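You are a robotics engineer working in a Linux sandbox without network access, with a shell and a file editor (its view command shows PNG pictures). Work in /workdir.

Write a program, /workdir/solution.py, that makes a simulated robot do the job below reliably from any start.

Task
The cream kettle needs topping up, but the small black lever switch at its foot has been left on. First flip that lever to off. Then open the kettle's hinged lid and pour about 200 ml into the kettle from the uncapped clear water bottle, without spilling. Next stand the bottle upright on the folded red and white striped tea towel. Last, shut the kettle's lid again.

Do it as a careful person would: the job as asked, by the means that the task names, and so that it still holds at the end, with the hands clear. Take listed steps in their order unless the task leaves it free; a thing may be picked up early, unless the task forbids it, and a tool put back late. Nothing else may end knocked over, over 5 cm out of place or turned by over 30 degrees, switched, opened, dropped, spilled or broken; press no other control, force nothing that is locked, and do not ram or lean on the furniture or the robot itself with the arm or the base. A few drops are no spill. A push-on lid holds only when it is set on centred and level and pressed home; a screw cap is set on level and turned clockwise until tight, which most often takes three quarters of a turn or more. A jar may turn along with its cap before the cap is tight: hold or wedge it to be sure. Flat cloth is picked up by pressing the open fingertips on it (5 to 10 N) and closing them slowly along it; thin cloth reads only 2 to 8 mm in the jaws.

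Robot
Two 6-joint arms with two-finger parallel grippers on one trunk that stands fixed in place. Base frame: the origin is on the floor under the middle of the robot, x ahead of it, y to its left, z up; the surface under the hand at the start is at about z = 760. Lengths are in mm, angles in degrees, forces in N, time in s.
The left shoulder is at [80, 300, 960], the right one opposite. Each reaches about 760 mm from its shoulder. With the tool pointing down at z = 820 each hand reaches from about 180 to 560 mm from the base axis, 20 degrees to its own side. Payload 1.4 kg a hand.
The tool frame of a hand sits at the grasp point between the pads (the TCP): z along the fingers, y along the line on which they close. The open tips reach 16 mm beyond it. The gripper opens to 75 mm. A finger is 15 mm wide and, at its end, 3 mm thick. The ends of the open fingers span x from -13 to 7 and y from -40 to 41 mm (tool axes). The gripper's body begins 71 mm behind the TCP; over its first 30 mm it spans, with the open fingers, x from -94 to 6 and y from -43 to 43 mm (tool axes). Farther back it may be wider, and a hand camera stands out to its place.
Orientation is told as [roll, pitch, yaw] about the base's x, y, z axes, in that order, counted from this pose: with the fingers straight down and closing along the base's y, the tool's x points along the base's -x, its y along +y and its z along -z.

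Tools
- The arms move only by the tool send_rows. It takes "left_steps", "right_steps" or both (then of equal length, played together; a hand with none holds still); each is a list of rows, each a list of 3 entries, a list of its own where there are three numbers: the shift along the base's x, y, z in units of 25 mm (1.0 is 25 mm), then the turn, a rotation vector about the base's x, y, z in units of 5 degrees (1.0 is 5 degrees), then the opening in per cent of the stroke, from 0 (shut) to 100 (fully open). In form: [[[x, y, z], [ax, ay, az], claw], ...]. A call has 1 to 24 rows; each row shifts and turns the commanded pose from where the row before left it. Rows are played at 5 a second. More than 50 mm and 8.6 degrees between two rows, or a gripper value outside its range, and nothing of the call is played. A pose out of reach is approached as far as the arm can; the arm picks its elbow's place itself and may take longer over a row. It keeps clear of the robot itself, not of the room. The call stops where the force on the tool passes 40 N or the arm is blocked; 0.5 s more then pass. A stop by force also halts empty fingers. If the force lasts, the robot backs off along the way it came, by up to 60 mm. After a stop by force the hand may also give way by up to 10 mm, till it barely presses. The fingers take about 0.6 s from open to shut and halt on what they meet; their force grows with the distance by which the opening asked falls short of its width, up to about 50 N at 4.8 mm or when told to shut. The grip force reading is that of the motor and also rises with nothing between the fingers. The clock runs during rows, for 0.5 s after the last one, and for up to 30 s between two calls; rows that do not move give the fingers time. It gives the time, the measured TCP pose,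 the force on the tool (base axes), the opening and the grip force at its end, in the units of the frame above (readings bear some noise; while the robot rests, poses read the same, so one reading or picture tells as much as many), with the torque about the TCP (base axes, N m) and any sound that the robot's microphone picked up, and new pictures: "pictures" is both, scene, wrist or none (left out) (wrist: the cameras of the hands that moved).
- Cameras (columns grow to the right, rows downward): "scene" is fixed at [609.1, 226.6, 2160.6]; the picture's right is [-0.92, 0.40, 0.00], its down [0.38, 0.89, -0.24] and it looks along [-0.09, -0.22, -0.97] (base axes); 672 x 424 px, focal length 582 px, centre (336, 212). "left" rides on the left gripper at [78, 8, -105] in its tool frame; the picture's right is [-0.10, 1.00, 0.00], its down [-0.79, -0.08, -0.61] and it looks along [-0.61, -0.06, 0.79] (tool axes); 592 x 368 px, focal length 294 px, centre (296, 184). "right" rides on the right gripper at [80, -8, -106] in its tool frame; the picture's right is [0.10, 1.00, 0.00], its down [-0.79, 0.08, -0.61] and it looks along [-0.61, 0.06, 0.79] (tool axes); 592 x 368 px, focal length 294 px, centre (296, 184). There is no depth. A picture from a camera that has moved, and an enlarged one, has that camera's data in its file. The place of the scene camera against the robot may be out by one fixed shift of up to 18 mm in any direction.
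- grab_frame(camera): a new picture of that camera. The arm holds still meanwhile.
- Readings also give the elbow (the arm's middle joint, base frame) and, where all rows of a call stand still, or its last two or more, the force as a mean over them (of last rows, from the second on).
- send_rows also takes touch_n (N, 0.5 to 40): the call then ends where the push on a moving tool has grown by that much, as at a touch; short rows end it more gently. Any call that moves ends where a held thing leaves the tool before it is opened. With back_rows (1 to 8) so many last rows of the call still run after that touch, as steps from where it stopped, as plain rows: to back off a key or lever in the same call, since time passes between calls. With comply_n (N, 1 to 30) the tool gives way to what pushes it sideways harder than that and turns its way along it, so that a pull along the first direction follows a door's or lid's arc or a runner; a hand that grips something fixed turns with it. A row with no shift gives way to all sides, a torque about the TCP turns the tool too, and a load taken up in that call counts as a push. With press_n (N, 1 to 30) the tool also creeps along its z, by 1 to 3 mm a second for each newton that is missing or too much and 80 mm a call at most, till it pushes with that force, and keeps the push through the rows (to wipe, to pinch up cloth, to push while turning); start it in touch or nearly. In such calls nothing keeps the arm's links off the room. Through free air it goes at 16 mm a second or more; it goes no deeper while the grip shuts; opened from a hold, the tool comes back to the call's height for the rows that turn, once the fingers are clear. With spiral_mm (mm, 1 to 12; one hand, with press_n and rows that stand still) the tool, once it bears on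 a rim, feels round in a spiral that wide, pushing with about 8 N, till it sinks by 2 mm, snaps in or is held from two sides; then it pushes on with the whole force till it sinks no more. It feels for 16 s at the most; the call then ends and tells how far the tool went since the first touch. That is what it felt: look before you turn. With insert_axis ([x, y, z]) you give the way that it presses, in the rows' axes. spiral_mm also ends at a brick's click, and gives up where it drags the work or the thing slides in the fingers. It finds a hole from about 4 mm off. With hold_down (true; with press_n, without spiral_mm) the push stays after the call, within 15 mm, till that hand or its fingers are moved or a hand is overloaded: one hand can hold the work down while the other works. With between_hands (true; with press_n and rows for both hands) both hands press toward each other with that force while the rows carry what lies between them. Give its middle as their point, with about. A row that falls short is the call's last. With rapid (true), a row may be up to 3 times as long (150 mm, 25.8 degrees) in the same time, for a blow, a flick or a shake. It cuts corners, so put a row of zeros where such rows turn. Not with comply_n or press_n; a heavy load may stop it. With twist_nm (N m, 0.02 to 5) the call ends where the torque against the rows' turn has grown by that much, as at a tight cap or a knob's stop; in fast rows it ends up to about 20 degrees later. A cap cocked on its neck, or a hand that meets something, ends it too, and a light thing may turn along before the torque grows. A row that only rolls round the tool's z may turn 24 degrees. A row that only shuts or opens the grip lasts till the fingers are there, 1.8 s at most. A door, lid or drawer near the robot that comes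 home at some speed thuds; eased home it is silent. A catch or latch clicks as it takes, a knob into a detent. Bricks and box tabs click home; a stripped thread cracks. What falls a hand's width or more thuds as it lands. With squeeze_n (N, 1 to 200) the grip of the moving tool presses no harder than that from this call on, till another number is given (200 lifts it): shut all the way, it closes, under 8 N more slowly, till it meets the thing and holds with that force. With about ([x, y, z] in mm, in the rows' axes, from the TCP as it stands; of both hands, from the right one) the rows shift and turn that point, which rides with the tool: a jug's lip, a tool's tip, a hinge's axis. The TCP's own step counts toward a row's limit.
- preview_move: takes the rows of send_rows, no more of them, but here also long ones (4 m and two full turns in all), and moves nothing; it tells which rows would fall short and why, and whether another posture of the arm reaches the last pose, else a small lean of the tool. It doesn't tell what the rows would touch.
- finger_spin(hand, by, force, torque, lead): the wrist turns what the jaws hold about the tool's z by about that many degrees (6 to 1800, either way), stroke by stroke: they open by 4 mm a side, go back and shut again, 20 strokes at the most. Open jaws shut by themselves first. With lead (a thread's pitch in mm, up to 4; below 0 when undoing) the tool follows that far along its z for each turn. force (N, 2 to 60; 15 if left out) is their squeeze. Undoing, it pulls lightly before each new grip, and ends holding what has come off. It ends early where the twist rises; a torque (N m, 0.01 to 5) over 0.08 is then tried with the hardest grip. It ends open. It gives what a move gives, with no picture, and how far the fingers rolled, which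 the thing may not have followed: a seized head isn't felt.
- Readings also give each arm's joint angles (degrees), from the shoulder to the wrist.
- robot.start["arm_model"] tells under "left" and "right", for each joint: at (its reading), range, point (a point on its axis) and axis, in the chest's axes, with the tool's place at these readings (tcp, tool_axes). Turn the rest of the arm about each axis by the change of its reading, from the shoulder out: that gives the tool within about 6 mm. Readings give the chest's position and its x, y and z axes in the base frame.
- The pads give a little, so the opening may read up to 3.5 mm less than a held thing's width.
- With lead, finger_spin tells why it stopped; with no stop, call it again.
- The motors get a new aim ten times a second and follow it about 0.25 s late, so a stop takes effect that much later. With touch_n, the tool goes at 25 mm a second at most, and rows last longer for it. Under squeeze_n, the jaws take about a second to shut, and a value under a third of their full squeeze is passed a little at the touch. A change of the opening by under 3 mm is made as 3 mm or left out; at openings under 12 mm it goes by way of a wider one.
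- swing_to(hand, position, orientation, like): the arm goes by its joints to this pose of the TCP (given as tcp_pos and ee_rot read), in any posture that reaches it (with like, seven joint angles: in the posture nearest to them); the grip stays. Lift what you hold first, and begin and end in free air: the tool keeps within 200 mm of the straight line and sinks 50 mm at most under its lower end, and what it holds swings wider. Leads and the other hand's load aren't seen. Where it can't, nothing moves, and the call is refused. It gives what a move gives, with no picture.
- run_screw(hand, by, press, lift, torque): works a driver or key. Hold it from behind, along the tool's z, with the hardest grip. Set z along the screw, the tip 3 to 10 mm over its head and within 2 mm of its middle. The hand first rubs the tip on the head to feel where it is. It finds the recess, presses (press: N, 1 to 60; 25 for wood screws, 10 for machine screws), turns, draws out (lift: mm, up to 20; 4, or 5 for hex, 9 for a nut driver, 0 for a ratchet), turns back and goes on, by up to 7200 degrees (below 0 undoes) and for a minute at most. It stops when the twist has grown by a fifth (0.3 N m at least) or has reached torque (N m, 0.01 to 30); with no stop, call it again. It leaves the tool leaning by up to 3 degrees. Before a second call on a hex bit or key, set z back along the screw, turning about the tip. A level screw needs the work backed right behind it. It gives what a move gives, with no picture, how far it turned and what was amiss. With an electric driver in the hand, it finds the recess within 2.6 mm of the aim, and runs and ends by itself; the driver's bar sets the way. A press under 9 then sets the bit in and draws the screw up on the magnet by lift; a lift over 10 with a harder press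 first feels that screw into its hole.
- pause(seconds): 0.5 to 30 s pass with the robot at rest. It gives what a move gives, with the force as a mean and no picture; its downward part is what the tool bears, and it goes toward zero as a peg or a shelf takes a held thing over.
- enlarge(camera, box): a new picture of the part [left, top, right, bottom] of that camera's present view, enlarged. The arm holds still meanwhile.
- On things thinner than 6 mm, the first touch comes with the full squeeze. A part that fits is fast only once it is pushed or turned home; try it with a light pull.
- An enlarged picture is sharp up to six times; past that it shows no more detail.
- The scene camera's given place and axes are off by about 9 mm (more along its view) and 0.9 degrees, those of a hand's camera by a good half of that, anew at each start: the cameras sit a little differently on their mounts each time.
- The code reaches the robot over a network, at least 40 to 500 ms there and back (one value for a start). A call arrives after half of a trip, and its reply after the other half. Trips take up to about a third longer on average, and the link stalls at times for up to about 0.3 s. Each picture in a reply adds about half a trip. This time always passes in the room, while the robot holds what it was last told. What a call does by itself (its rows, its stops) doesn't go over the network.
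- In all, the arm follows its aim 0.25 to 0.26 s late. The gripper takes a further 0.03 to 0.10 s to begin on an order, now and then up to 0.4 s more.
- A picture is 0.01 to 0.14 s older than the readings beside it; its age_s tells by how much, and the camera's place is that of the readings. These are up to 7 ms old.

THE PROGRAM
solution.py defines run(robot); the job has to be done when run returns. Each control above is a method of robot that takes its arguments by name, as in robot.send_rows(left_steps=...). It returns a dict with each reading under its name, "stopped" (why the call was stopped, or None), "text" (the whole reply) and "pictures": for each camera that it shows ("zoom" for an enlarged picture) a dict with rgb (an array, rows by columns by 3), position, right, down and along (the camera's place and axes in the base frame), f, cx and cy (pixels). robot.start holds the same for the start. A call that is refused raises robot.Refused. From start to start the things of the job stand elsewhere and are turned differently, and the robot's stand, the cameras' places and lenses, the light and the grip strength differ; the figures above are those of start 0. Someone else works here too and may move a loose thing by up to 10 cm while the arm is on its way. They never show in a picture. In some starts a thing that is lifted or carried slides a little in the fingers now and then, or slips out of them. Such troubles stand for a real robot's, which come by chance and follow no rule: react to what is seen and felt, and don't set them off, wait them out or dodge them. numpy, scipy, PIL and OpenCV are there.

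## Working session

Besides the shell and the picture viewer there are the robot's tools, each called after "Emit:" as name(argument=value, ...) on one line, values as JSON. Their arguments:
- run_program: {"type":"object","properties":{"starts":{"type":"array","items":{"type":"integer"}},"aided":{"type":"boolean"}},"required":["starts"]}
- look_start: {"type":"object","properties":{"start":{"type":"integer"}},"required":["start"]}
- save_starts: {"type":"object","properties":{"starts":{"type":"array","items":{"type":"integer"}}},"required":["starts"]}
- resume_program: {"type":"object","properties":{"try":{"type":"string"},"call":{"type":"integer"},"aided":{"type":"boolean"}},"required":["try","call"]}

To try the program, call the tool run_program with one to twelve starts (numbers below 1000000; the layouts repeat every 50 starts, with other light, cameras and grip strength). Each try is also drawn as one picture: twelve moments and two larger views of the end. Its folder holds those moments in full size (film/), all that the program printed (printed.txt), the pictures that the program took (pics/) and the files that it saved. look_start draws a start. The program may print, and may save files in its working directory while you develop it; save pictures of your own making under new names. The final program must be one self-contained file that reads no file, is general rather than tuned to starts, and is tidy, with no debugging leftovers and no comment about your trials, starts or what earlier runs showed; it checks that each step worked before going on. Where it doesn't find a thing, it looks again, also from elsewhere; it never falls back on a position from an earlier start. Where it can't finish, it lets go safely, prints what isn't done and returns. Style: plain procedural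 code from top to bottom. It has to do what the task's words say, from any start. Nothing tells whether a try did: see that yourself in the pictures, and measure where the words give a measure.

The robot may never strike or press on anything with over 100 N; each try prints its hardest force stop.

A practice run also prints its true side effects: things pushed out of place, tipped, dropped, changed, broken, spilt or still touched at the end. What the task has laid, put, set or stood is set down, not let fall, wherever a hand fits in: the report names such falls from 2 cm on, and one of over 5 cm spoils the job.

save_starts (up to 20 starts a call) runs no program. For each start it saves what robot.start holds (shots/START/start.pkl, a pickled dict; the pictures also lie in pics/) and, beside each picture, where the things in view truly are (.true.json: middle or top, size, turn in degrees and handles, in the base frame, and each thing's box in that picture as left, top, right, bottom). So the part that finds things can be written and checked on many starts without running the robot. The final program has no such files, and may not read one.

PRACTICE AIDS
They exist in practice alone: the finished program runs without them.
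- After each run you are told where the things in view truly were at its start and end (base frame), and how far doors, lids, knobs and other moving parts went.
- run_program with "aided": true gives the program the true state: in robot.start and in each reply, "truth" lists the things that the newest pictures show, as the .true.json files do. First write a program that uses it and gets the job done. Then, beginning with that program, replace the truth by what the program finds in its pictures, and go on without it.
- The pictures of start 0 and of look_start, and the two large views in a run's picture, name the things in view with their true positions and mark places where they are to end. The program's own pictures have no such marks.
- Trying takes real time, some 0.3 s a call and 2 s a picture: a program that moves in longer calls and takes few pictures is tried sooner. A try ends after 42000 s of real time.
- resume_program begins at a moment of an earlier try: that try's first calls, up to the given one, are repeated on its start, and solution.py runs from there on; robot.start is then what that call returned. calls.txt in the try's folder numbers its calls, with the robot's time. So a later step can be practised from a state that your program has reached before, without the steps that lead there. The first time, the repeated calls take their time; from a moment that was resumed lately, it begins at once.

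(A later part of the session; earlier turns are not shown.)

```bash
cd /workdir/dev && cat parts/c_see.py parts/c_things.py
```

```text
# ---------------------------------------------------------------- pictures

def camera_at(arm, tool):
    return chained(tool, (arm["mount"][0], arm["mount"][1] @ turn_by(arm["skew"])))


def pixels(view, camera, points):
    p = within(camera, points)
    return view["centre"] + view["f"] * p[..., :2] / np.maximum(p[..., 2:], 1.0)


def sample(image, uv):
    """Interpolated values at pixel places of any shape."""
    flat = np.clip(uv, -9, 2000).astype(np.float32).reshape(-1, 2) - 0.5
    grid = np.vstack([flat, np.zeros((1024 - len(flat) % 1024, 2), np.float32)]).reshape(-1, 1024, 2)
    found = cv2.remap(image, grid, None, cv2.INTER_LINEAR, borderMode=cv2.BORDER_REPLICATE)
    return found.reshape(grid.size // 2, -1)[:len(flat)].reshape(uv.shape[:-1] + image.shape[2:])


def soft(x):
    return (1 / (1 + np.exp(-np.clip(x, -30, 30)))).astype(np.float32)


def finger_outline(side, gap):
    shape = np.array([(6, 0, 16), (-7, 0, 16), (-21, 0, 2), (-50, 0, -30), (-70, 0, -58), (6, 30, -66),
                      (6, 19, -36), (6, 9.5, -14), (6, 6.3, -1), (6, 3.2, 15)])
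    return (shape + [0, gap / 2, 0]) * [1, side, 1]


def free_of_hand(arm, view):
    """1 where the picture shows the room, 0 on the hand itself and along the picture's border."""
    wide = arm["gap"] / 2 + 30
    body = [(6, -wide, -59), (6, wide, -59), (-94, wide + 30, -100), (-94, -wide - 30, -100)]
    mask = np.ones(view["rgb"].shape[:2], np.uint8)
    for part in (finger_outline(1, arm["gap"]), finger_outline(-1, arm["gap"]), body):
        corners = np.round(pixels(view, arm["mount"], part)).astype(np.int32)
        cv2.fillConvexPoly(mask, cv2.convexHull(corners), 0)
    free = (cv2.distanceTransform(mask, cv2.DIST_L2, 3) > view["f"] / 50).astype(np.float32)
    free[:2] = free[-2:] = free[:, :2] = free[:, -2:] = 0
    return free


def new_view(arm, picture):
    """A picture with the joint readings that go with it and its maps of dark and cream."""
    rgb = picture["rgb"].astype(np.float32)
    view = dict(rgb=rgb, f=picture["f"], centre=np.array([picture["cx"], picture["cy"]], float),
                read=arm["read"] + arm["slack"], camera=camera_at(arm, tool_now(arm)))
    view["free"] = free_of_hand(arm, view)
    smooth = np.log(cv2.GaussianBlur(rgb, (0, 0), 1.0) + 8)
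    light = cv2.GaussianBlur(rgb.mean(2), (0, 0), 0.6)
    bright = np.percentile(light, 85)
    tones = smooth[..., :2] - smooth[..., 1:]
    if arm["tint"] is None:
        arm["tint"] = np.median(tones[light > bright], axis=0)
    view["red"], view["yellow"] = np.moveaxis(tones - arm["tint"], 2, 0)
    view["light"] = light / bright
    view["dark"] = soft((0.42 - view["light"]) / 0.04)
    view["cream"] = (soft((view["yellow"] - 0.05) / 0.012) * soft((0.17 - view["yellow"]) / 0.015)
                     * (1 - view["dark"]))
    return view


def look(job, arm):
    picture = job["robot"].grab_frame(camera=arm["hand"])["pictures"][arm["hand"]]
    if arm["gap"] > STROKE - 1:
        arm["brightest"] = np.maximum(arm["brightest"], picture["rgb"].max(2))
    arm["lens"] = dict(f=picture["f"], centre=np.array([picture["cx"], picture["cy"]], float))
    return new_view(arm, picture)


def look_closely(job, arm, point, radius):
    """An enlarged picture of the ball about a point."""
    camera = camera_at(arm, tool_now(arm))
    size = 2 * arm["lens"]["centre"]
    half = arm["lens"]["f"] * radius / within(camera, point)[2]
    half = np.clip(half, size[1] / 12, size[1] / 2) * size / size[1]
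    middle = np.clip(pixels(arm["lens"], camera, point), half, size - half)
    box = [int(x) for x in np.r_[middle - half, middle + half]]
    return new_view(arm, job["robot"].enlarge(camera=arm["hand"], box=box)["pictures"]["zoom"])


def measure_mount(arm):
    """Place the camera on the hand by where it sees the open fingertips."""
    lens, tips, seen = arm["lens"], [], []
    for side in (-1, 1):
        tips.append([6, side * (STROKE / 2 + 2), 16])
        expected = pixels(lens, arm["mount"], tips[-1])
        outline = pixels(lens, arm["mount"], finger_outline(side, STROKE)) - expected + [14, 9]
        pattern = np.full((36 * 8, 28 * 8), 255, np.uint8)
        cv2.fillPoly(pattern, [np.round(outline * 8 - 0.5).astype(np.int32)], 0)
        pattern = cv2.resize(pattern, (28, 36), interpolation=cv2.INTER_AREA).astype(np.float32)
        left, top = np.round(expected - [54, 41]).astype(int)
        window = arm["brightest"][top:top + 100, left:left + 108].astype(np.float32)
        window = np.minimum(window, np.float32(2.6 * np.percentile(window, 8) + 10))
        match = cv2.matchTemplate(window, cv2.GaussianBlur(pattern, (0, 0), 0.7), cv2.TM_CCOEFF_NORMED)
        row, column = np.add(np.unravel_index(match[1:-1, 1:-1].argmax(), match[1:-1, 1:-1].shape), 1)
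        if match[row, column] < 0.8:
            return
        peak = [0.5 * (a - c) / min(a - 2 * b + c, -1e-6)
                for a, b, c in (match[row, column - 1:column + 2], match[row - 1:row + 2, column])]
        seen.append(np.add([left + column + 14, top + row + 9], peak))
    axes = arm["mount"][1]
    place = least_squares(lambda p: (pixels(lens, (p, axes), tips) - seen).ravel(), arm["mount"][0]).x
    arm["mount"] = place, axes


def pose_seeing(arm, eye, target, roll=0.0):
    """The tool pose with the camera at eye and the target in the clear part of its picture."""
    sight = target - eye
    axes = pointing(bearing(sight), -elevation(sight), roll) @ ry(27)
    return eye - axes @ arm["mount"][0], axes


# ---------------------------------------------------------------- finding the kettle

def kettle_radius(height):
    return 78.6 - 0.1053 * (height - 32.4)


def kettle_outline(eye):
    """Edge points seen from eye, their tangents, the way out of the cream or the base, their kinds.

    Kinds: 0 cream to dark, 1 cream to anything, 2 dark to anything.
    """
    parts = []

    def add(radius, height, angles, upright, outward, kind, facing, wanted=True):
        points = circle(radius, height, angles)
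        out = unit(points * [1, 1, 0])
        around, rising = np.cross(UP, out), UP - 0.1053 * out
        normal = outward * (around if upright else UP)
        if upright and kind == 1:
            normal = out
        shown = wanted & (((out + 0.1 * UP) * unit(eye - points)).sum(1) > facing)
        parts.append(np.c_[points, rising if upright else around, normal + 0 * points,
                           np.full(len(points), kind)][shown])

    a = np.arange(0, 360, 4.0)
    off_handle, off_lever = abs(a - 180), abs(a - LEVER_BEARING)
    add(78.6, 32.4, a, False, -1, 0, 0.25, (off_handle > 25) & (off_lever > 9))
    add(60.1, 208, a, False, 1, 1, 0.25, (off_handle > 25) & (off_handle < 125))
    add(89.5, 0.5, a, False, -1, 2, 0.2, (off_handle > 25) & (off_lever > 22))
    z = np.arange(42, 186, 6.0)
    half = np.degrees(np.arccos(np.clip(kettle_radius(eye[2]) / length(eye[:2]), -1, 1)))
    for angle in (bearing(eye) - half, bearing(eye) + half):
        add(kettle_radius(z), z, angle, True, 1, 1, -1, abs(angle % 360 - 180) > 22)
    z = np.arange(56, 150, 7.0)
    add(kettle_radius(z), z, 67.9 + (z - 100) / 1000, True, 1, 0, 0.35)
    add(kettle_radius(z), z, 87.9 - (z - 100) / 1000, True, -1, 0, 0.35)
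    add(kettle_radius(49.8), 49.8, np.linspace(72, 84, 4), False, 1, 0, 0.35)
    add(kettle_radius(159.9), 159.9, np.linspace(72, 84, 4), False, -1, 0, 0.35)
    table = np.vstack(parts)
    return table[:, :3], table[:, 3:6], table[:, 6:9], table[:, 9]


def kettle_edges(view, camera, reach):
    """Match the outline to edges within reach pixels; camera is in the kettle's frame."""
    points, tangents, outward, kinds = kettle_outline(camera[0])
    uv = pixels(view, camera, points)
    along = unit(pixels(view, camera, points + tangents) - uv)
    across = np.c_[-along[:, 1], along[:, 0]]
    across *= np.sign(((pixels(view, camera, points + outward) - uv) * across).sum(1))[:, None]
    steps = np.arange(-reach - 6, reach + 6.1, 0.5)
    grid = (uv[:, None, None] + steps[:, None, None] * across[:, None, None]
            + np.array([[-1.2], [0], [1.2]]) * along[:, None, None])
    cream, dark, colour = (sample(view[name], grid).mean(2) for name in ("cream", "dark", "rgb"))
    inner = np.arange(12, len(steps) - 12)

    def mean(profile, first, last):
        total = np.cumsum(profile, 1)
        return (total[:, inner + last] - total[:, inner + first - 1]) / (last - first + 1)

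    cream_ends = mean(cream, -8, -1) - mean(cream, 1, 8)
    dark_begins = mean(dark, 1, 4) - mean(dark, -8, -1) + 0.3
    score = np.choose(kinds.astype(int)[:, None],
                      [np.minimum(cream_ends, dark_begins), cream_ends, mean(dark, -8, -1) - mean(dark, 1, 8)])
    best = np.argmax(score - 0.25 * (steps[inner] / reach) ** 2, 1)[:, None]
    rows = np.arange(len(points))[:, None]
    strip = colour[rows, inner[best] + np.arange(-8, 9)]
    slope = length(strip[:, 2:] - strip[:, :-2])
    near = np.argmax((slope * np.exp(-np.arange(-7, 8) ** 2 / 32))[:, 2:-2], 1)[:, None] + np.arange(5)
    weight = np.maximum(slope[rows, near] - 0.5 * slope[rows, near].max(1, keepdims=True), 1e-9)
    offset = steps[inner[best]][:, 0] + 0.5 * np.average(near - 7, axis=1, weights=weight)
    hits = uv + offset[:, None] * across
    good = (score[rows, best][:, 0] > 0.4) & (sample(view["free"], hits) > 0.5)
    return (points[good], hits[good], across[good]), (sample(view["free"], uv) > 0.5).sum()


def edge_errors(view, camera, edges):
    points, hits, across = edges
    return ((pixels(view, camera, points) - hits) * across).sum(1)


def robust(errors, scale):
    return np.sign(errors) * np.sqrt(np.log1p((errors / scale) ** 2))


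def fit_kettle(view, guess, tilt, height):
    """The kettle's pose that fits the picture, or None; tilt and height say how free those are."""
    def pose(x):
        return guess[0] + x[:3], turn_by(x[3:]) @ guess[1]

    def camera(x):
        return chained(inverted(pose(x)), view["camera"])

    def residuals(x):
        return np.r_[robust(edge_errors(view, camera(x), edges), max(0.5, reach / 5)),
                     x / [30, 30, height, tilt, tilt, 4]]

    x = np.zeros(6)
    for reach in (20, 12, 8, 4, 3):
        edges, shown = kettle_edges(view, camera(x), reach)
        if len(edges[0]) < 20:
            return None
        x = least_squares(residuals, x, max_nfev=15).x
    close = abs(edge_errors(view, camera(x), edges)) < 1
    view["edges"] = tuple(part[close] for part in edges)
    view["share"] = close.sum() / max(shown, 1)
    return pose(x) if close.sum() >= 40 and view["share"] > 0.6 else None


def search_kettle(view, tilt):
    """The best place and heading for a cream cone on a black base anywhere on the table."""
    marks = np.array([(kettle_radius(z), a, z, 0) for z in (42, 80, 120, 160, 198)
                      for a in (-62, -35, -12, 12, 35, 62)]
                     + [(r, a, z, 1) for r, z in ((89, 12), (80, 27)) for a in range(-60, 61, 24)]
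                     + [(35, -80, 220, 1), (35, 80, 220, 1), (45, 0, 218, 1), (0, 0, 223, 1)]
                     + [(kettle_radius(z) + 13, a, z, 2) for z in (55, 90, 125, 160) for a in (-85, 85)])
    maps = cv2.GaussianBlur(np.dstack([view["cream"], view["dark"], view["free"]]), (0, 0), 1.5)
    eye = view["camera"][0]

    def best_of(feet, rolls):
        angles = marks[:, 1] + bearing((eye - feet).T)[:, None]
        points = feet[:, None] + circle(marks[:, 0], marks[:, 2], angles)
        found = []
        for roll in rolls:
            cream, dark, free = np.moveaxis(sample(maps, pixels(view, (eye, view["camera"][1] @ rz(roll)),
                                                                points)), 2, 0)
            score = sum((value * free)[:, marks[:, 3] == kind].mean(1) for kind, value in
                        enumerate([cream - 0.4, 0.8 * (dark - 0.4), 0.6 * (0.3 - cream)]))
            found.append((score.max(), roll, feet[score.argmax()]))
        return max(found, key=lambda entry: entry[0])

    def lattice(*axes):
        return np.stack(np.meshgrid(*axes), -1).reshape(-1, 3).astype(float)

    heights = TABLE + 8 * tilt * np.array([-1, -0.5, 0, 0.5, 1])
    _, roll, foot = best_of(lattice(np.arange(280, 900, 16), np.arange(-650, 651, 16), heights), (-tilt, 0, tilt))
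    near = np.arange(-18, 19, 6)
    _, roll, foot = best_of(foot + lattice(near, near, near), roll + tilt * np.array([-0.5, 0, 0.5]))
    camera = eye, view["camera"][1] @ rz(roll)

    z = np.arange(58, 156, 12.0)
    marks = np.array([(kettle_radius(h), a, h, 1) for h in z for a in (72, 79, 86)]
                     + [(kettle_radius(h) + 3, 180, h, 1) for h in (50, 55, 60, 190, 195, 200)]
                     + [(80, LEVER_BEARING, 36, 1), (84, LEVER_BEARING, 38, 1)]
                     + [(kettle_radius(h), a, h, -1.3) for h in z for a in (61, 97)])
    headings = np.arange(0, 360, 3.0)
    points = circle(marks[:, 0], marks[:, 2], marks[:, 1] + headings[:, None])
    facing = np.clip(4 * ((unit(points * [1, 1, 0]) + 0.1 * UP) * unit(eye - foot - points)).sum(2) - 0.8, 0, 1)
    uv = pixels(view, camera, foot + points)
    score = (1 - sample(view["cream"], uv) - 0.2 * (marks[:, 3] > 0)) * sample(view["free"], uv) * facing
    pose = foot, rz(headings[(score @ marks[:, 3]).argmax()])
    return chained(view["camera"], chained(inverted(camera), pose))


def silhouette(job, view, points):
    """1 inside the outline of a convex part of the kettle."""
    corners = np.round(16 * pixels(view, view["camera"], placed(job["kettle"], points)) - 8).astype(np.int32)
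    return cv2.fillConvexPoly(np.zeros(view["dark"].shape, np.uint8), cv2.convexHull(corners), 1, shift=4)


def angle_shown(job, view, parts_at, angles, behind):
    """The angle at which a black moving thing best covers what is dark, away from what lies behind it."""
    evidence = (view["dark"] - 0.5) * view["free"] * (1 - silhouette(job, view, behind))
    return max(angles, key=lambda angle: (evidence * np.max([silhouette(job, view, part)
                                                             for part in parts_at(angle)], 0)).sum())


def calibrate(job, arm):
    """Fit the joints' misreadings and the kettle's place to those of the arm's pictures that agree.

    Whatever the joints misread, the TCP's place is read nearly right where the arm starts from.
    """
    usual, spread = np.array([(0, 0.5), (0, 0.8), (0, 0.8), (0, 2.5), (0, 2.5), (0, 4),
                              (0, 0.01), (0.04, 0.06), (0.04, 0.08), (0.25, 0.2), (0.25, 0.2), (0, 0.1),
                              (0, 0.4), (0, 0.4), (0, 0.4), (0, 1.5), (0, 1), (0, 2.5), (0, 2), (0, 2), (0, 2)]).T
    told, views = arm["told"], arm["views"]
    weights = [weight_torques(arm, view["read"]) for view in views]

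    def errors(x):
        job["kettle"] = arm["kettle"] = np.array([x[0], x[1], TABLE + x[2]]), rz(x[3])
        offsets, flex, skew, longer, aside = np.split(usual + spread * x[4:], [6, 12, 15, 18])
        arm.update(offsets=offsets, flex=flex, skew=skew, tcp=told["tcp"] + longer)
        astray = forward(told, arm["home"] + misreading(arm, arm["home"]))[0] - forward(told, arm["home"])[0]
        arm["root"] = told["root"] - astray + aside
        cameras = [camera_at(arm, forward(arm, view["read"] + offsets + flex * weight))
                   for view, weight in zip(views, weights)]
        return [edge_errors(view, chained(inverted(job["kettle"]), camera), view["edges"])
                for view, camera in zip(views, cameras)]

    start = np.r_[job["kettle"][0][:2], 0, bearing(job["kettle"][1][:, 0]), np.zeros(len(spread))]
    x = least_squares(lambda x: np.r_[np.concatenate(errors(x)) / 3, x[2] / 1.5, x[4:]], start, x_scale="jac").x
    misfits = [np.sqrt(np.mean(e ** 2)) for e in errors(x)]
    if max(misfits) > 2.2 and len(views) > 3:
        del views[int(np.argmax(misfits))]
        calibrate(job, arm)


# ---------------------------------------------------------------- finding the bottle and the towel

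def bottle_marks(eye, blur):
    """Pairs of points on and beside the neck ring, the label's stripes and its sides, and their kinds."""
    around = bearing(eye) + np.linspace(-1, 1, 9) * 62
    half = np.degrees(np.arccos(min(32 / length(eye[:2]), 1)))
    sides = bearing(eye) + np.array([-half, half])
    pairs = []

    def add(kind, on, beside):
        pairs.append(np.c_[on.reshape(-1, 3), beside.reshape(-1, 3), np.full(on.size // 3, kind)])

    add(0, circle(16, RING, around), circle(16, RING + 2 + 2 * blur, around))
    add(0, circle(16.5 - blur, RING, np.repeat(sides, 3)), circle(17 + 2 * blur, RING, np.repeat(sides, 3)))
    add(1, circle(32, 61.6 + min(blur, 2.4), around), circle(32, 61.6 - 1.5 * blur, around))
    add(1, circle(32 - blur, 64, np.repeat(sides, 3)), circle(32 + blur, 64, np.repeat(sides, 3)))
    add(2, circle(32, 111, around), circle(32, 110 - 1.5 * blur, around))
    heights = np.linspace(70, 106, 6)[:, None]
    add(3, circle(32 - blur, heights, sides), circle(32 + blur, heights, sides))
    table = np.vstack(pairs)
    return table[:, :3], table[:, 3:6], table[:, 6]


def bottle_evidence(view, places, turns, blur, play):
    """How well each of the four kinds of marks shows, for many poses of the bottle; and how much is in sight.

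    The label's thin upper stripe counts as met within play pixels.
    """
    on, beside, kinds = bottle_marks(within((places[0], turns[0]), view["camera"][0]), blur)
    blue = np.clip(-view["yellow"] / 0.6, 0, 1).astype(np.float32)
    maps = np.dstack([np.clip((view["yellow"] - 0.25) / 0.5, 0, 1), blue, view["light"], view["free"],
                      cv2.dilate(blue, np.ones((2 * play + 1, 2 * play + 1)))])
    a, b = (sample(maps, pixels(view, view["camera"], places[:, None] + points @ turns.transpose(0, 2, 1)))
            for points in (on, beside))
    step = np.choose(kinds.astype(int), [a[..., 0] - b[..., 0], a[..., 1] - b[..., 1], a[..., 4] - b[..., 1],
                                         np.minimum(abs(a[..., 2] - b[..., 2]) * 4, 1)])
    free = a[..., 3] * b[..., 3]
    return [np.stack([x[:, kinds == kind].mean(1) for kind in range(4)], 1) for x in (step * free, free)]


def fit_bottle(view, guess, spread):
    """The bottle's pose near a guess and how well its marks show; spread is for shift and turn in its frame."""
    draw, spread = np.random.default_rng(0), np.array(spread)
    pixel = length(guess[0] + 120 * UP - view["camera"][0]) / view["f"]
    middle, scatter = np.zeros(6), np.eye(6)
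    for count, blur, play in ((4000, 5, 3), (1500, 4, 2), (800, 3, 1.3), (500, 2, 0.8), (400, 1.5, 0.4),
                              (300, 1.5, 0), (300, 1.5, 0)):
        x = np.vstack([middle, draw.multivariate_normal(middle, scatter, count)])
        turns = guess[1] @ Rotation.from_rotvec(np.radians(x[:, 3:] * spread[3:])).as_matrix()
        places = placed(guess, x[:, :3] * spread[:3] + 90 * UP) - 90 * turns[:, :, 2]
        shown, free = bottle_evidence(view, places, turns, min(blur * pixel, 3.5), round(play / pixel))
        order = np.argsort(0.01 * (x ** 2).sum(1) - shown @ [1, 1, 1, 0.25])[:24]
        middle, scatter = x[order[0]], 1.4 * np.cov(x[order].T) + 0.1 * scatter
    best = order[0]
    return (places[best], turns[best]), shown[best] / np.maximum(free[best], 0.5)


def ray_to_level(view, uv, height):
    eye, axes = view["camera"]
    ray = axes @ np.r_[(uv - view["centre"]) / view["f"], 1]
    return eye + ray * (height - eye[2]) / ray[2]


def level_at(job, place):
    """The height of what a bottle stands on there."""
    on_towel = job["towel"] is not None and length(place[:2] - job["towel"][:2]) < 80
    return TABLE + TOWEL_TOP * on_towel


def spot_bottle(job, arm, view):
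    """The foot of a standing bottle that shows its yellow neck ring and, enlarged, its label; or None.

    A ring alone leaves a hint.
    """
    gold = ((view["yellow"] > 0.33) & (view["red"] > -0.05) & (view["free"] > 0)).astype(np.uint8)
    likely = []
    for left, top, wide, high, _ in cv2.connectedComponentsWithStats(cv2.dilate(gold, np.ones((3, 3))))[2][1:]:
        middle = np.array([left + wide / 2, top + high / 2])
        level = level_at(job, ray_to_level(view, middle, TABLE + TOWEL_TOP + RING))
        neck = ray_to_level(view, middle, level + RING)
        size = max(wide, high) * within(view["camera"], neck)[2] / view["f"]
        if 15 < size < 55 and 60 < neck[0] < 850 and abs(neck[1]) < 750:
            guess = neck - RING * UP, rz(bearing(neck - view["camera"][0]))
            likely.append((*fit_bottle(view, guess, [20, 6, 3, 0.5, 0.5, 0]), level))
            job["hints"].append(neck[:2])
    for pose, shown, level in sorted(likely, key=lambda entry: -entry[1][:3].sum())[:2]:
        if shown[0] > 0.1:
            close = look_closely(job, arm, pose[0] + 130 * UP, 100)
            pose, shown = fit_bottle(close, pose, [15, 4, 3, 0.5, 0.5, 0])
            if shown[0] > 0.3 and shown[1] > 0.13 and shown[1] + shown[2] > 0.22 and shown[3] > 0.25:
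                return np.r_[pose[0][:2], level]
    return None


def spot_towel(job, arm, view):
    """The middle of the top of the red and white towel, or None. A part of it leaves a hint."""
    cell, corner = 3.0, np.array([60, -600])
    x, y = np.meshgrid(np.arange(230), np.arange(420))
    grid = np.dstack([corner + cell * np.dstack([x, y]), np.full(x.shape, TABLE + TOWEL_TOP / 2)])
    uv = pixels(view, view["camera"], grid)
    red = (sample(view["red"], uv) > 0.5) & (sample(view["yellow"], uv) < 0.2) & (sample(view["free"], uv) > 0.5)
    red = cv2.medianBlur(red.astype(np.uint8), 3)
    count, labels = cv2.connectedComponents(cv2.dilate(red, np.ones((13, 13))))
    for label in range(1, count):
        cells = np.argwhere((labels == label) & (red > 0))[:, ::-1].astype(np.float32)
        middle, sides, _ = cv2.minAreaRect(cells)
        if 90 < cell * max(sides) < 200 and 0.2 < len(cells) / (np.prod(sides) + 1) < 0.85:
            place = corner + cell * np.array(middle)
            if cell * min(sides) > 118 and cell * max(sides) > 148:
                return np.r_[place, TABLE + TOWEL_TOP]
            job["hints"].append(place)
    return None
```

```bash
cd /workdir/dev && cat parts/d_room.py parts/e_lever.py
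```

```text
# ---------------------------------------------------------------- keeping clear

PARKED = np.array([0.0, -15, 95, 80, 0, 0])
BOTTLE_SHAPE = [(31, 3), (32, 40), (32, 90), (32, 135), (24, 158), (18, 175), (17, 195), (13, 213)]
BOTTLE_POINTS = np.vstack([circle(r, z, np.arange(0, 360, 30)) for r, z in BOTTLE_SHAPE])
FINGER_POINTS = np.array([(6, 3, 16), (-7, 3, 16), (6, 8, -5), (-26, 8, -5), (6, 14, -25), (-44, 14, -25),
                          (6, 30, -62), (-25, 30, -62), (-50, 30, -62), (-72, 30, -62), (-94, 30, -62)])
BODY_POINTS = np.array(list(itertools.product((6, -44, -94), (-43, 0, 43), (-62, -100)))
                       + list(itertools.product((61, 97), (-26, 26), (-124, -88))) + [(40, 0, -108)]
                       + [(-9, 0, -130), (-79, 0, -130), (-44, 35, -130), (-44, -35, -130)])
COMPASS = circle(1, 0, np.arange(0, 360, 15))
STAND = list(itertools.product((-76, 170), (-430, 430), [0]))
LIMB_RADII = (38, 38, 38, 35, 35, 35, 35, 45, 35)


def arm_points(arm, q, gap, tips=True, hold=None):
    """Balls that cover the held bottle, the hand and, last, the arm: middles and radii."""
    tool, (shoulder, elbow, wrist, palm) = links(arm, q)
    finger = FINGER_POINTS[0 if tips else 4:] + [0, gap / 2, 0]
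    held = BOTTLE_POINTS[:0] if hold is None else placed(hold, BOTTLE_POINTS)
    hand = placed(tool, np.vstack([held, finger, finger * [1, -1, 1], BODY_POINTS]))
    limbs = [palm, (palm + wrist) / 2, *np.linspace(wrist, elbow, 6), (shoulder + elbow) / 2]
    return np.vstack([hand, limbs]), np.r_[np.zeros(len(hand)), LIMB_RADII]


def outside(*excess):
    """Distance from a box or a drum, given the excess over each of its half sizes."""
    excess = np.array(excess)
    return np.linalg.norm(np.maximum(excess, 0), axis=0) + np.minimum(excess.max(0), 0)


def lid_frame(angle):
    """What the lid's swing does to the kettle's frame."""
    return HINGE - ry(-angle) @ HINGE, ry(-angle)


def distance_to_kettle(job, points):
    local = within(job["kettle"], points)
    x, y, z = local.T
    r = np.hypot(x, y)
    u, v, w = within(lid_frame(job["lid"]), local).T
    return np.min([outside(r - kettle_radius(z), z - RIM), outside(r - 90, z - 24),
                   outside(np.hypot(x - 55, y) - 25, abs(z - 200) - 13),
                   outside(abs(x + 100) - 42, abs(y) - 13, abs(z - 125) - 85),
                   outside(np.hypot(u, v) - 62, abs(w - 218) - 7),
                   length(np.c_[u, v, w] - KNOB) - 12,
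                   length(local - circle(112, 32, LEVER_BEARING)) - 20], 0)


def clearance(job, arm, q, gap=None, tips=True):
    """The least distance of the arm, and of the bottle that it holds, from all else.

    Walls may stand anywhere beyond the hull of the robot at its start and the things of the job.
    Other things may stand anywhere on the table but round those things, so the hand comes low
    only there, and only once it is known where the bottle is.
    """
    points, radii = arm_points(arm, q, arm["opening"] if gap is None else gap, tips, arm["hold"])
    x, y, z = points.T
    gaps = [outside(abs(x - 47) - 123, abs(y) - 430, abs(z - 828) - 28)]
    things = []
    if job["kettle"] is not None:
        gaps.append(distance_to_kettle(job, points))
        things = [(job["kettle"][0], 310)] + [(job[name], 250) for name in ("bottle", "towel") if job[name] is not None]
    walls = np.max([job["extent"]] + [COMPASS @ place + radius - 50 for place, radius in things], 0)
    gaps.append(50 + (walls - points @ COMPASS.T).min(1))
    room = [z - TABLE - 200]
    if job["bottle"] is not None:
        room += [radius - length((points - place)[:, :2]) for place, radius in things]
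        if all(each["hold"] is None for each in (arm, other_arm(job, arm))):
            u, v, w = (points - job["bottle"]).T
            gaps += [outside(np.hypot(u, v) - r, w - top) - radii / 4 for r, top in ((32, 150), (18, LIP[2]))]
    theirs, sizes = other_arm(job, arm)["resting"]
    bare = 0 if arm["hold"] is None else len(BOTTLE_POINTS)
    return min((np.min(gaps, 0) - radii).min(), np.max(room, 0)[radii == 0].min(),
               (z - radii)[bare:].min() - TABLE - 12,
               (length(points[:, None] - theirs) - radii[:, None] - sizes).min() - 25)


def other_arm(job, arm):
    return job["arms"]["left" if arm["hand"] == "right" else "right"]


def joint_line(start, end):
    count = 1 + int(abs(end - start).max() / 4)
    return [start + t * (end - start) for t in np.linspace(0, 1, count + 1)[1:]]


def route(job, arm, start, goal, widening=1.0):
    """A short clear way between two postures, in legs; or None.

    Near its ends it may come as close to things as they are; the room widens by so many mm a degree.
    """
    ends = np.array([start, goal])
    room = np.array([clearance(job, arm, q) for q in ends])

    def clear(q):
        return clearance(job, arm, q) > min(35, (room - 4 + widening * abs(q - ends).max(1)).min())

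    withdrawn = [inverse(arm, shifted(backed(forward(arm, q), back), up * UP))
                 for q in ends for back in (0, 40, 90) for up in (0, 40, 90, 150, 220)]
    drawn_in = [q + share * (PARKED - q) * [0, 1, 1, 1, 0, 0] for q in ends for share in (0, 0.3, 0.6, 1)]
    scattered = drawn_in + np.random.default_rng(0).normal(size=(16, 8, 6)) * [10, 12, 16, 20, 14, 8]
    others = [*withdrawn, *drawn_in, *np.vstack(scattered)]
    stops = np.array([start, goal] + [q for q in others if leeway(q) > 0 and clear(q)])
    cost = length(stops[:, None] - stops) + 25
    for _ in range(600):
        onward = dijkstra(cost, indices=1, return_predecessors=True)[1]
        if onward[0] < 0:
            break
        order = [0]
        while order[-1] != 1:
            order.append(onward[order[-1]])
        legs = {(a, b): joint_line(stops[a], stops[b]) for a, b in zip(order, order[1:])}
        blocked = [pair for pair, leg in legs.items() if not all(map(clear, leg))]
        if not blocked:
            return list(legs.values())
        for a, b in blocked:
            cost[a, b] = cost[b, a] = np.inf
    return route(job, arm, start, goal, widening / 3) if widening > 0.1 else None


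def travel(job, arm, goal):
    for _ in range(2):
        legs = route(job, arm, joints_now(arm), goal) if clearance(job, arm, goal) > 0 else None
        if legs is None:
            raise Unfinished("no clear way for the %s arm" % arm["hand"])
        stopped = next(filter(None, (follow(job, arm, leg) for leg in legs)), None)
        if stopped is None:
            return
        if stopped != OUT_OF_REACH:
            raise Unfinished("the %s arm was stopped on its way" % arm["hand"])
    if abs(joints_now(arm) - goal).max() > 10:
        raise Unfinished("the %s arm cannot reach far enough" % arm["hand"])


def parked(arm):
    return np.r_[arm["home"][0], PARKED[1:]]


def park(job, arm):
    """Draw the arm in. If its command is not known for sure, set that anew to where the arm is."""
    travel(job, arm, parked(arm))
    if arm["adrift"]:
        arm.update(aim=forward(arm["told"], arm["read"]), sag=np.zeros(6), adrift=False)
        take_readings(arm, job["robot"].swing_to(hand=arm["hand"], **arm["stance"]))


# ---------------------------------------------------------------- looking round

def spot_kettle(job, view, doubt):
    """The kettle's pose as this picture shows it, given a doubt in degrees about the camera's."""
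    known = None if job["kettle"] is None else fit_kettle(view, job["kettle"], doubt, 8 * doubt)
    if known is not None and view["share"] > 0.8:
        return known
    other = dict(view)
    fresh = fit_kettle(other, search_kettle(view, doubt), doubt, 8 * doubt)
    if fresh is None or (known is not None and len(other["edges"][0]) < 1.15 * len(view["edges"][0])):
        return known
    view.update(other)
    return fresh


def viewpoints(job, arm, target, nearest, farthest):
    """Postures clear of everything that have the target in view from between two distances."""
    found = []
    for out, swing, height, roll in itertools.product((130, 210, 290, 370, 450, 530), range(-60, 61, 15),
                                                      (900, 980, 1060, 1150, 1240), (-70, 0, 70)):
        eye = np.r_[arm["root"][:2], 0] + circle(out, height, swing)
        if nearest < length(eye - target) < farthest and eye[0] > 150 and abs(eye[1]) < 430:
            q = inverse(arm, pose_seeing(arm, eye, target, roll))
            if leeway(q) > 6 and clearance(job, arm, q, STROKE) > 45:
                found.append(q)
    return found


def kettle_viewpoints(job, arm, nearest, farthest):
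    """Viewpoints for the kettle, from the side that shows its gauge if there are enough of those."""
    postures = viewpoints(job, arm, placed(job["kettle"], [0, 0, 110]), nearest, farthest)
    eyes = [within(job["kettle"], camera_at(arm, forward(arm, q))[0]) for q in postures]
    facing = [q for q, eye in zip(postures, eyes) if 25 < bearing(eye) < 119]
    return facing if len(facing) >= 10 else postures


def unlike(postures, others):
    """How far each posture is from the nearest of the others."""
    return length((np.array(postures)[:, None] - others) * [1, 1, 1, 1, 1, 0.5]).min(1)


def like_first(postures, near):
    return sorted(postures, key=lambda q: unlike([q], [near])[0])


def tour(job, arm, postures, count):
    """Go to the first few postures that are unlike each other, and yield a picture from each."""
    visited = []
    for q in postures:
        fresh = not visited or unlike([q], visited)[0] > 25
        if len(visited) < count and fresh and route(job, arm, joints_now(arm), q) is not None:
            visited.append(q)
            travel(job, arm, q)
            yield look(job, arm)


def learn_from(job, arm, view):
    """Add a picture of the kettle to the arm's calibration; begin afresh if the kettle has been moved."""
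    sure = len(arm["views"]) >= 3
    pose = spot_kettle(job, view, 2 if sure else 5)
    if pose is not None:
        if sure and length((pose[0] - arm["kettle"][0])[:2]) > 35:
            arm["views"].clear()
        arm["views"].append(view)
        job["kettle"] = pose
        measure_mount(arm)
        calibrate(job, arm)


def study_kettle(job, arm, count, nearest, farthest):
    """Look at the kettle from unlike postures, to learn its place and how the joints misread."""
    used = [view["read"] for view in arm["views"]] or [PARKED]
    for _ in range(2 * count):
        choices = kettle_viewpoints(job, arm, nearest, farthest)
        if len(arm["views"]) >= count or not choices:
            break
        used.append(choices[int(np.argmax(unlike(choices, used)))])
        for view in tour(job, arm, used[-1:], 1):
            learn_from(job, arm, view)
    park(job, arm)


def find_kettle(job):
    for bend, (swing, aside) in itertools.product((65, 85), ((25, 0), (0, 20), (50, 0), (0, 55))):
        for arm in job["arms"].values():
            posture = np.array([parked(arm)[0] - swing * arm["side"], -5, 90, bend, aside * arm["side"], 0])
            if clearance(job, arm, posture) > 30:
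                travel(job, arm, posture)
                learn_from(job, arm, look(job, arm))
                if arm["views"]:
                    return arm
                park(job, arm)
    raise Unfinished("the kettle was not found")


def observe(job, target, read, misfit, nearest, farthest):
    """Look at a place with the free hands until read makes something of a picture; else return None.

    misfit rates the way from that place to the camera.
    """
    options = []
    for arm in job["arms"].values():
        def cost(q):
            return misfit(camera_at(arm, forward(arm, q))[0] - target) + abs(q[5]) / 5

        if arm["hold"] is None:
            postures = sorted(viewpoints(job, arm, target, nearest, farthest), key=cost)
            options += [(cost(q), arm, postures) for q in postures[:1]]
    for _, arm, postures in sorted(options, key=lambda option: option[0]):
        readings = (read(job, arm, view) for view in tour(job, arm, postures, 2))
        found = next((reading for reading in readings if reading is not None), None)
        park(job, arm)
        if found is not None:
            return found
    return None


def find(job, name):
    """Search for the bottle or the towel: where it was last seen, where most hints agree, and all round."""
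    spot, height, slope = (spot_bottle, 160, 28) if name == "bottle" else (spot_towel, 40, 70)
    places = [(400, 150), (380, -120), (350, 380), (600, 150), (400, -300), (600, -150), (180, 520), (180, -520)]
    if job[name] is not None:
        places.insert(0, job[name][:2])
    job.update({name: None, "hints": []})
    tried = [(0, 0)]
    for place in places:
        for _ in range(2):
            tried.append(place)
            job[name] = observe(job, np.r_[place, TABLE + height], spot,
                                lambda way: abs(elevation(way) - slope) + abs(length(way) - 380) / 8, 250, 650)
            if job[name] is not None:
                return
            hints = np.array([hint for hint in job["hints"] if length(hint - tried).min() > 40])
            if len(hints) == 0:
                break
            place = hints[(length(hints[:, None] - hints) < 30).sum(1).argmax()]
    raise Unfinished("the %s was not found" % name)


def examine(job, part, bearings, angle_of):
    """The angle of a moving part of the kettle, seen from low down along one of its bearings."""
    target = placed(job["kettle"], [0, 0, 100 + part[2] / 3])

    def misfit(way):
        line = np.linspace(placed(job["kettle"], part), target + way, 30) - job["bottle"]
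        hidden = outside(length(line[:, :2]) - 32, line[:, 2] - LIP[2]).min() < 35
        askew = abs(wrapped(bearing(way @ job["kettle"][1]) - np.array(bearings))).min()
        return askew + abs(elevation(line[-1] - line[0]) - 8) + length(way) / 20 + 99 * hidden

    def read(job, arm, view):
        pose = spot_kettle(job, view, 0.3)
        if pose is None:
            return None
        job["kettle"] = pose
        return angle_of(job, arm)

    angle = observe(job, target, read, misfit, 280, 600)
    if angle is None:
        raise Unfinished("the kettle is out of sight")
    return angle


def survey(job):
    arms = list(job["arms"].values())
    for arm in arms:
        place, axes = tool_now(arm)
        if glide(job, arm, (place + 130 * UP, ry(-15) @ axes), 40):
            raise Unfinished("the %s arm cannot rise" % arm["hand"])
        park(job, arm)
    finder = find_kettle(job)
    for arm in sorted(arms, key=lambda arm: arm is not finder):
        study_kettle(job, arm, 6, 330, 750)
    find(job, "bottle")
    find(job, "towel")
    for arm in arms:
        study_kettle(job, arm, 12, 250, 520)


def sight_kettle(job, arm, near):
    """Refresh the kettle's pose with this hand, from a posture like the one given. Returns whether it stayed put."""
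    for view in tour(job, arm, like_first(kettle_viewpoints(job, arm, 250, 520), near), 4):
        pose = spot_kettle(job, view, 0.3)
        if pose is not None:
            before, job["kettle"] = job["kettle"], pose
            return length(pose[0] - before[0]) < 15
    raise Unfinished("the %s hand cannot see the kettle" % arm["hand"])


def face_kettle(job, plan):
    """Make a plan, and make sure with the hand that it names that the kettle is where the plan has it."""
    find(job, "bottle")
    for _ in range(4):
        arm, pose, choice = plan(job)
        if sight_kettle(job, arm, inverse(arm, pose)):
            return arm, choice
        park(job, arm)
    raise Unfinished("the kettle does not stay in place")


# ---------------------------------------------------------------- the lever

def hook_pose(job, style, back=0.0, height=12.0):
    """The tool with its lower fingertip under the lever's paddle, or drawn back from there."""
    askew, pitch, roll = style
    axes = pointing(LEVER_BEARING + 180 - askew, pitch, roll)
    tip = circle(114, height, LEVER_BEARING) - back * unit(axes[:, 2] * [1, 1, 0])
    return chained(job["kettle"], (tip - axes @ [-0.5, -np.sign(roll) * HOOK_GAP / 2, 16], axes))


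def plan_hook(job):
    """The arm that reaches the lever best, a pose on its way, and how it holds its hand."""
    best = -np.inf, None
    for arm, style in itertools.product(job["arms"].values(),
                                        itertools.product(range(0, 61, 10), (33,), (90, -90))):
        path = [inverse(arm, hook_pose(job, style, *place)) for place in ((45, 60), (25, 20), (0, 12), (0, 35))]
        joints = min(map(leeway, path))
        if joints > 2:
            room = min(clearance(job, arm, q, HOOK_GAP, tips=False) for q in path)
            score = min(joints, 15) + joints / 20 + min(room, 8) * 2 - abs(style[0] - 20) / 4
            best = max(best, (score, (arm, hook_pose(job, style, 45, 60), style)), key=lambda entry: entry[0])
    if best[1] is None:
        raise Unfinished("the lever is out of reach")
    return best[1]


def lever_angle(job, arm):
    """How far the lever is pressed down, as this hand sees it."""
    paddle = np.array(list(itertools.product((24, 54), (-13, 13), (-3.5, 3.5))))
    view = look_closely(job, arm, placed(job["kettle"], circle(110, 32, LEVER_BEARING)), 45)
    base = circle(91, np.array([[0], [33]]), np.arange(0, 360, 10)).reshape(-1, 3)
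    return angle_shown(job, view, lambda angle: [(LEVER_PIVOT + paddle @ ry(angle).T) @ rz(LEVER_BEARING).T],
                       np.arange(-4, LEVER_ON + 5), base)


def pinch_lever(job, arm, style):
    """Squeeze the paddle between slanted fingertips: that turns it up without tipping the light kettle."""
    set_fingers(job, arm, HOOK_GAP)
    travel(job, arm, solved(arm, [hook_pose(job, style, 45, 60)])[0])
    if reach(job, arm, hook_pose(job, style, 25, 24), 15, 2):
        glide(job, arm, hook_pose(job, style), 8, push=NO_PUSH)
        glide(job, arm, hook_pose(job, style), 10, push=2 * UP)
        job["clicked"] = False
        for force in (8, 22, 30, 40, 50, 200):
            if not job["clicked"]:
                set_fingers(job, arm, 0, squeeze_n=force)
        glide(job, arm, hook_pose(job, style, 0, 20), 30, push=NO_PUSH)
        set_fingers(job, arm, HOOK_GAP, squeeze_n=200)
        glide(job, arm, hook_pose(job, style, 30, 28))
    glide(job, arm, hook_pose(job, style, 45, 60))
    set_fingers(job, arm, STROKE)


def switch_off(job):
    for _ in range(3):
        arm, style = face_kettle(job, plan_hook)
        pinch_lever(job, arm, style)
        park(job, arm)
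        sides = LEVER_BEARING - 75, LEVER_BEARING + 75
        if examine(job, circle(110, 32, LEVER_BEARING), sides, lever_angle) < LEVER_ON / 2:
            return
    raise Unfinished("the lever stays on")
```

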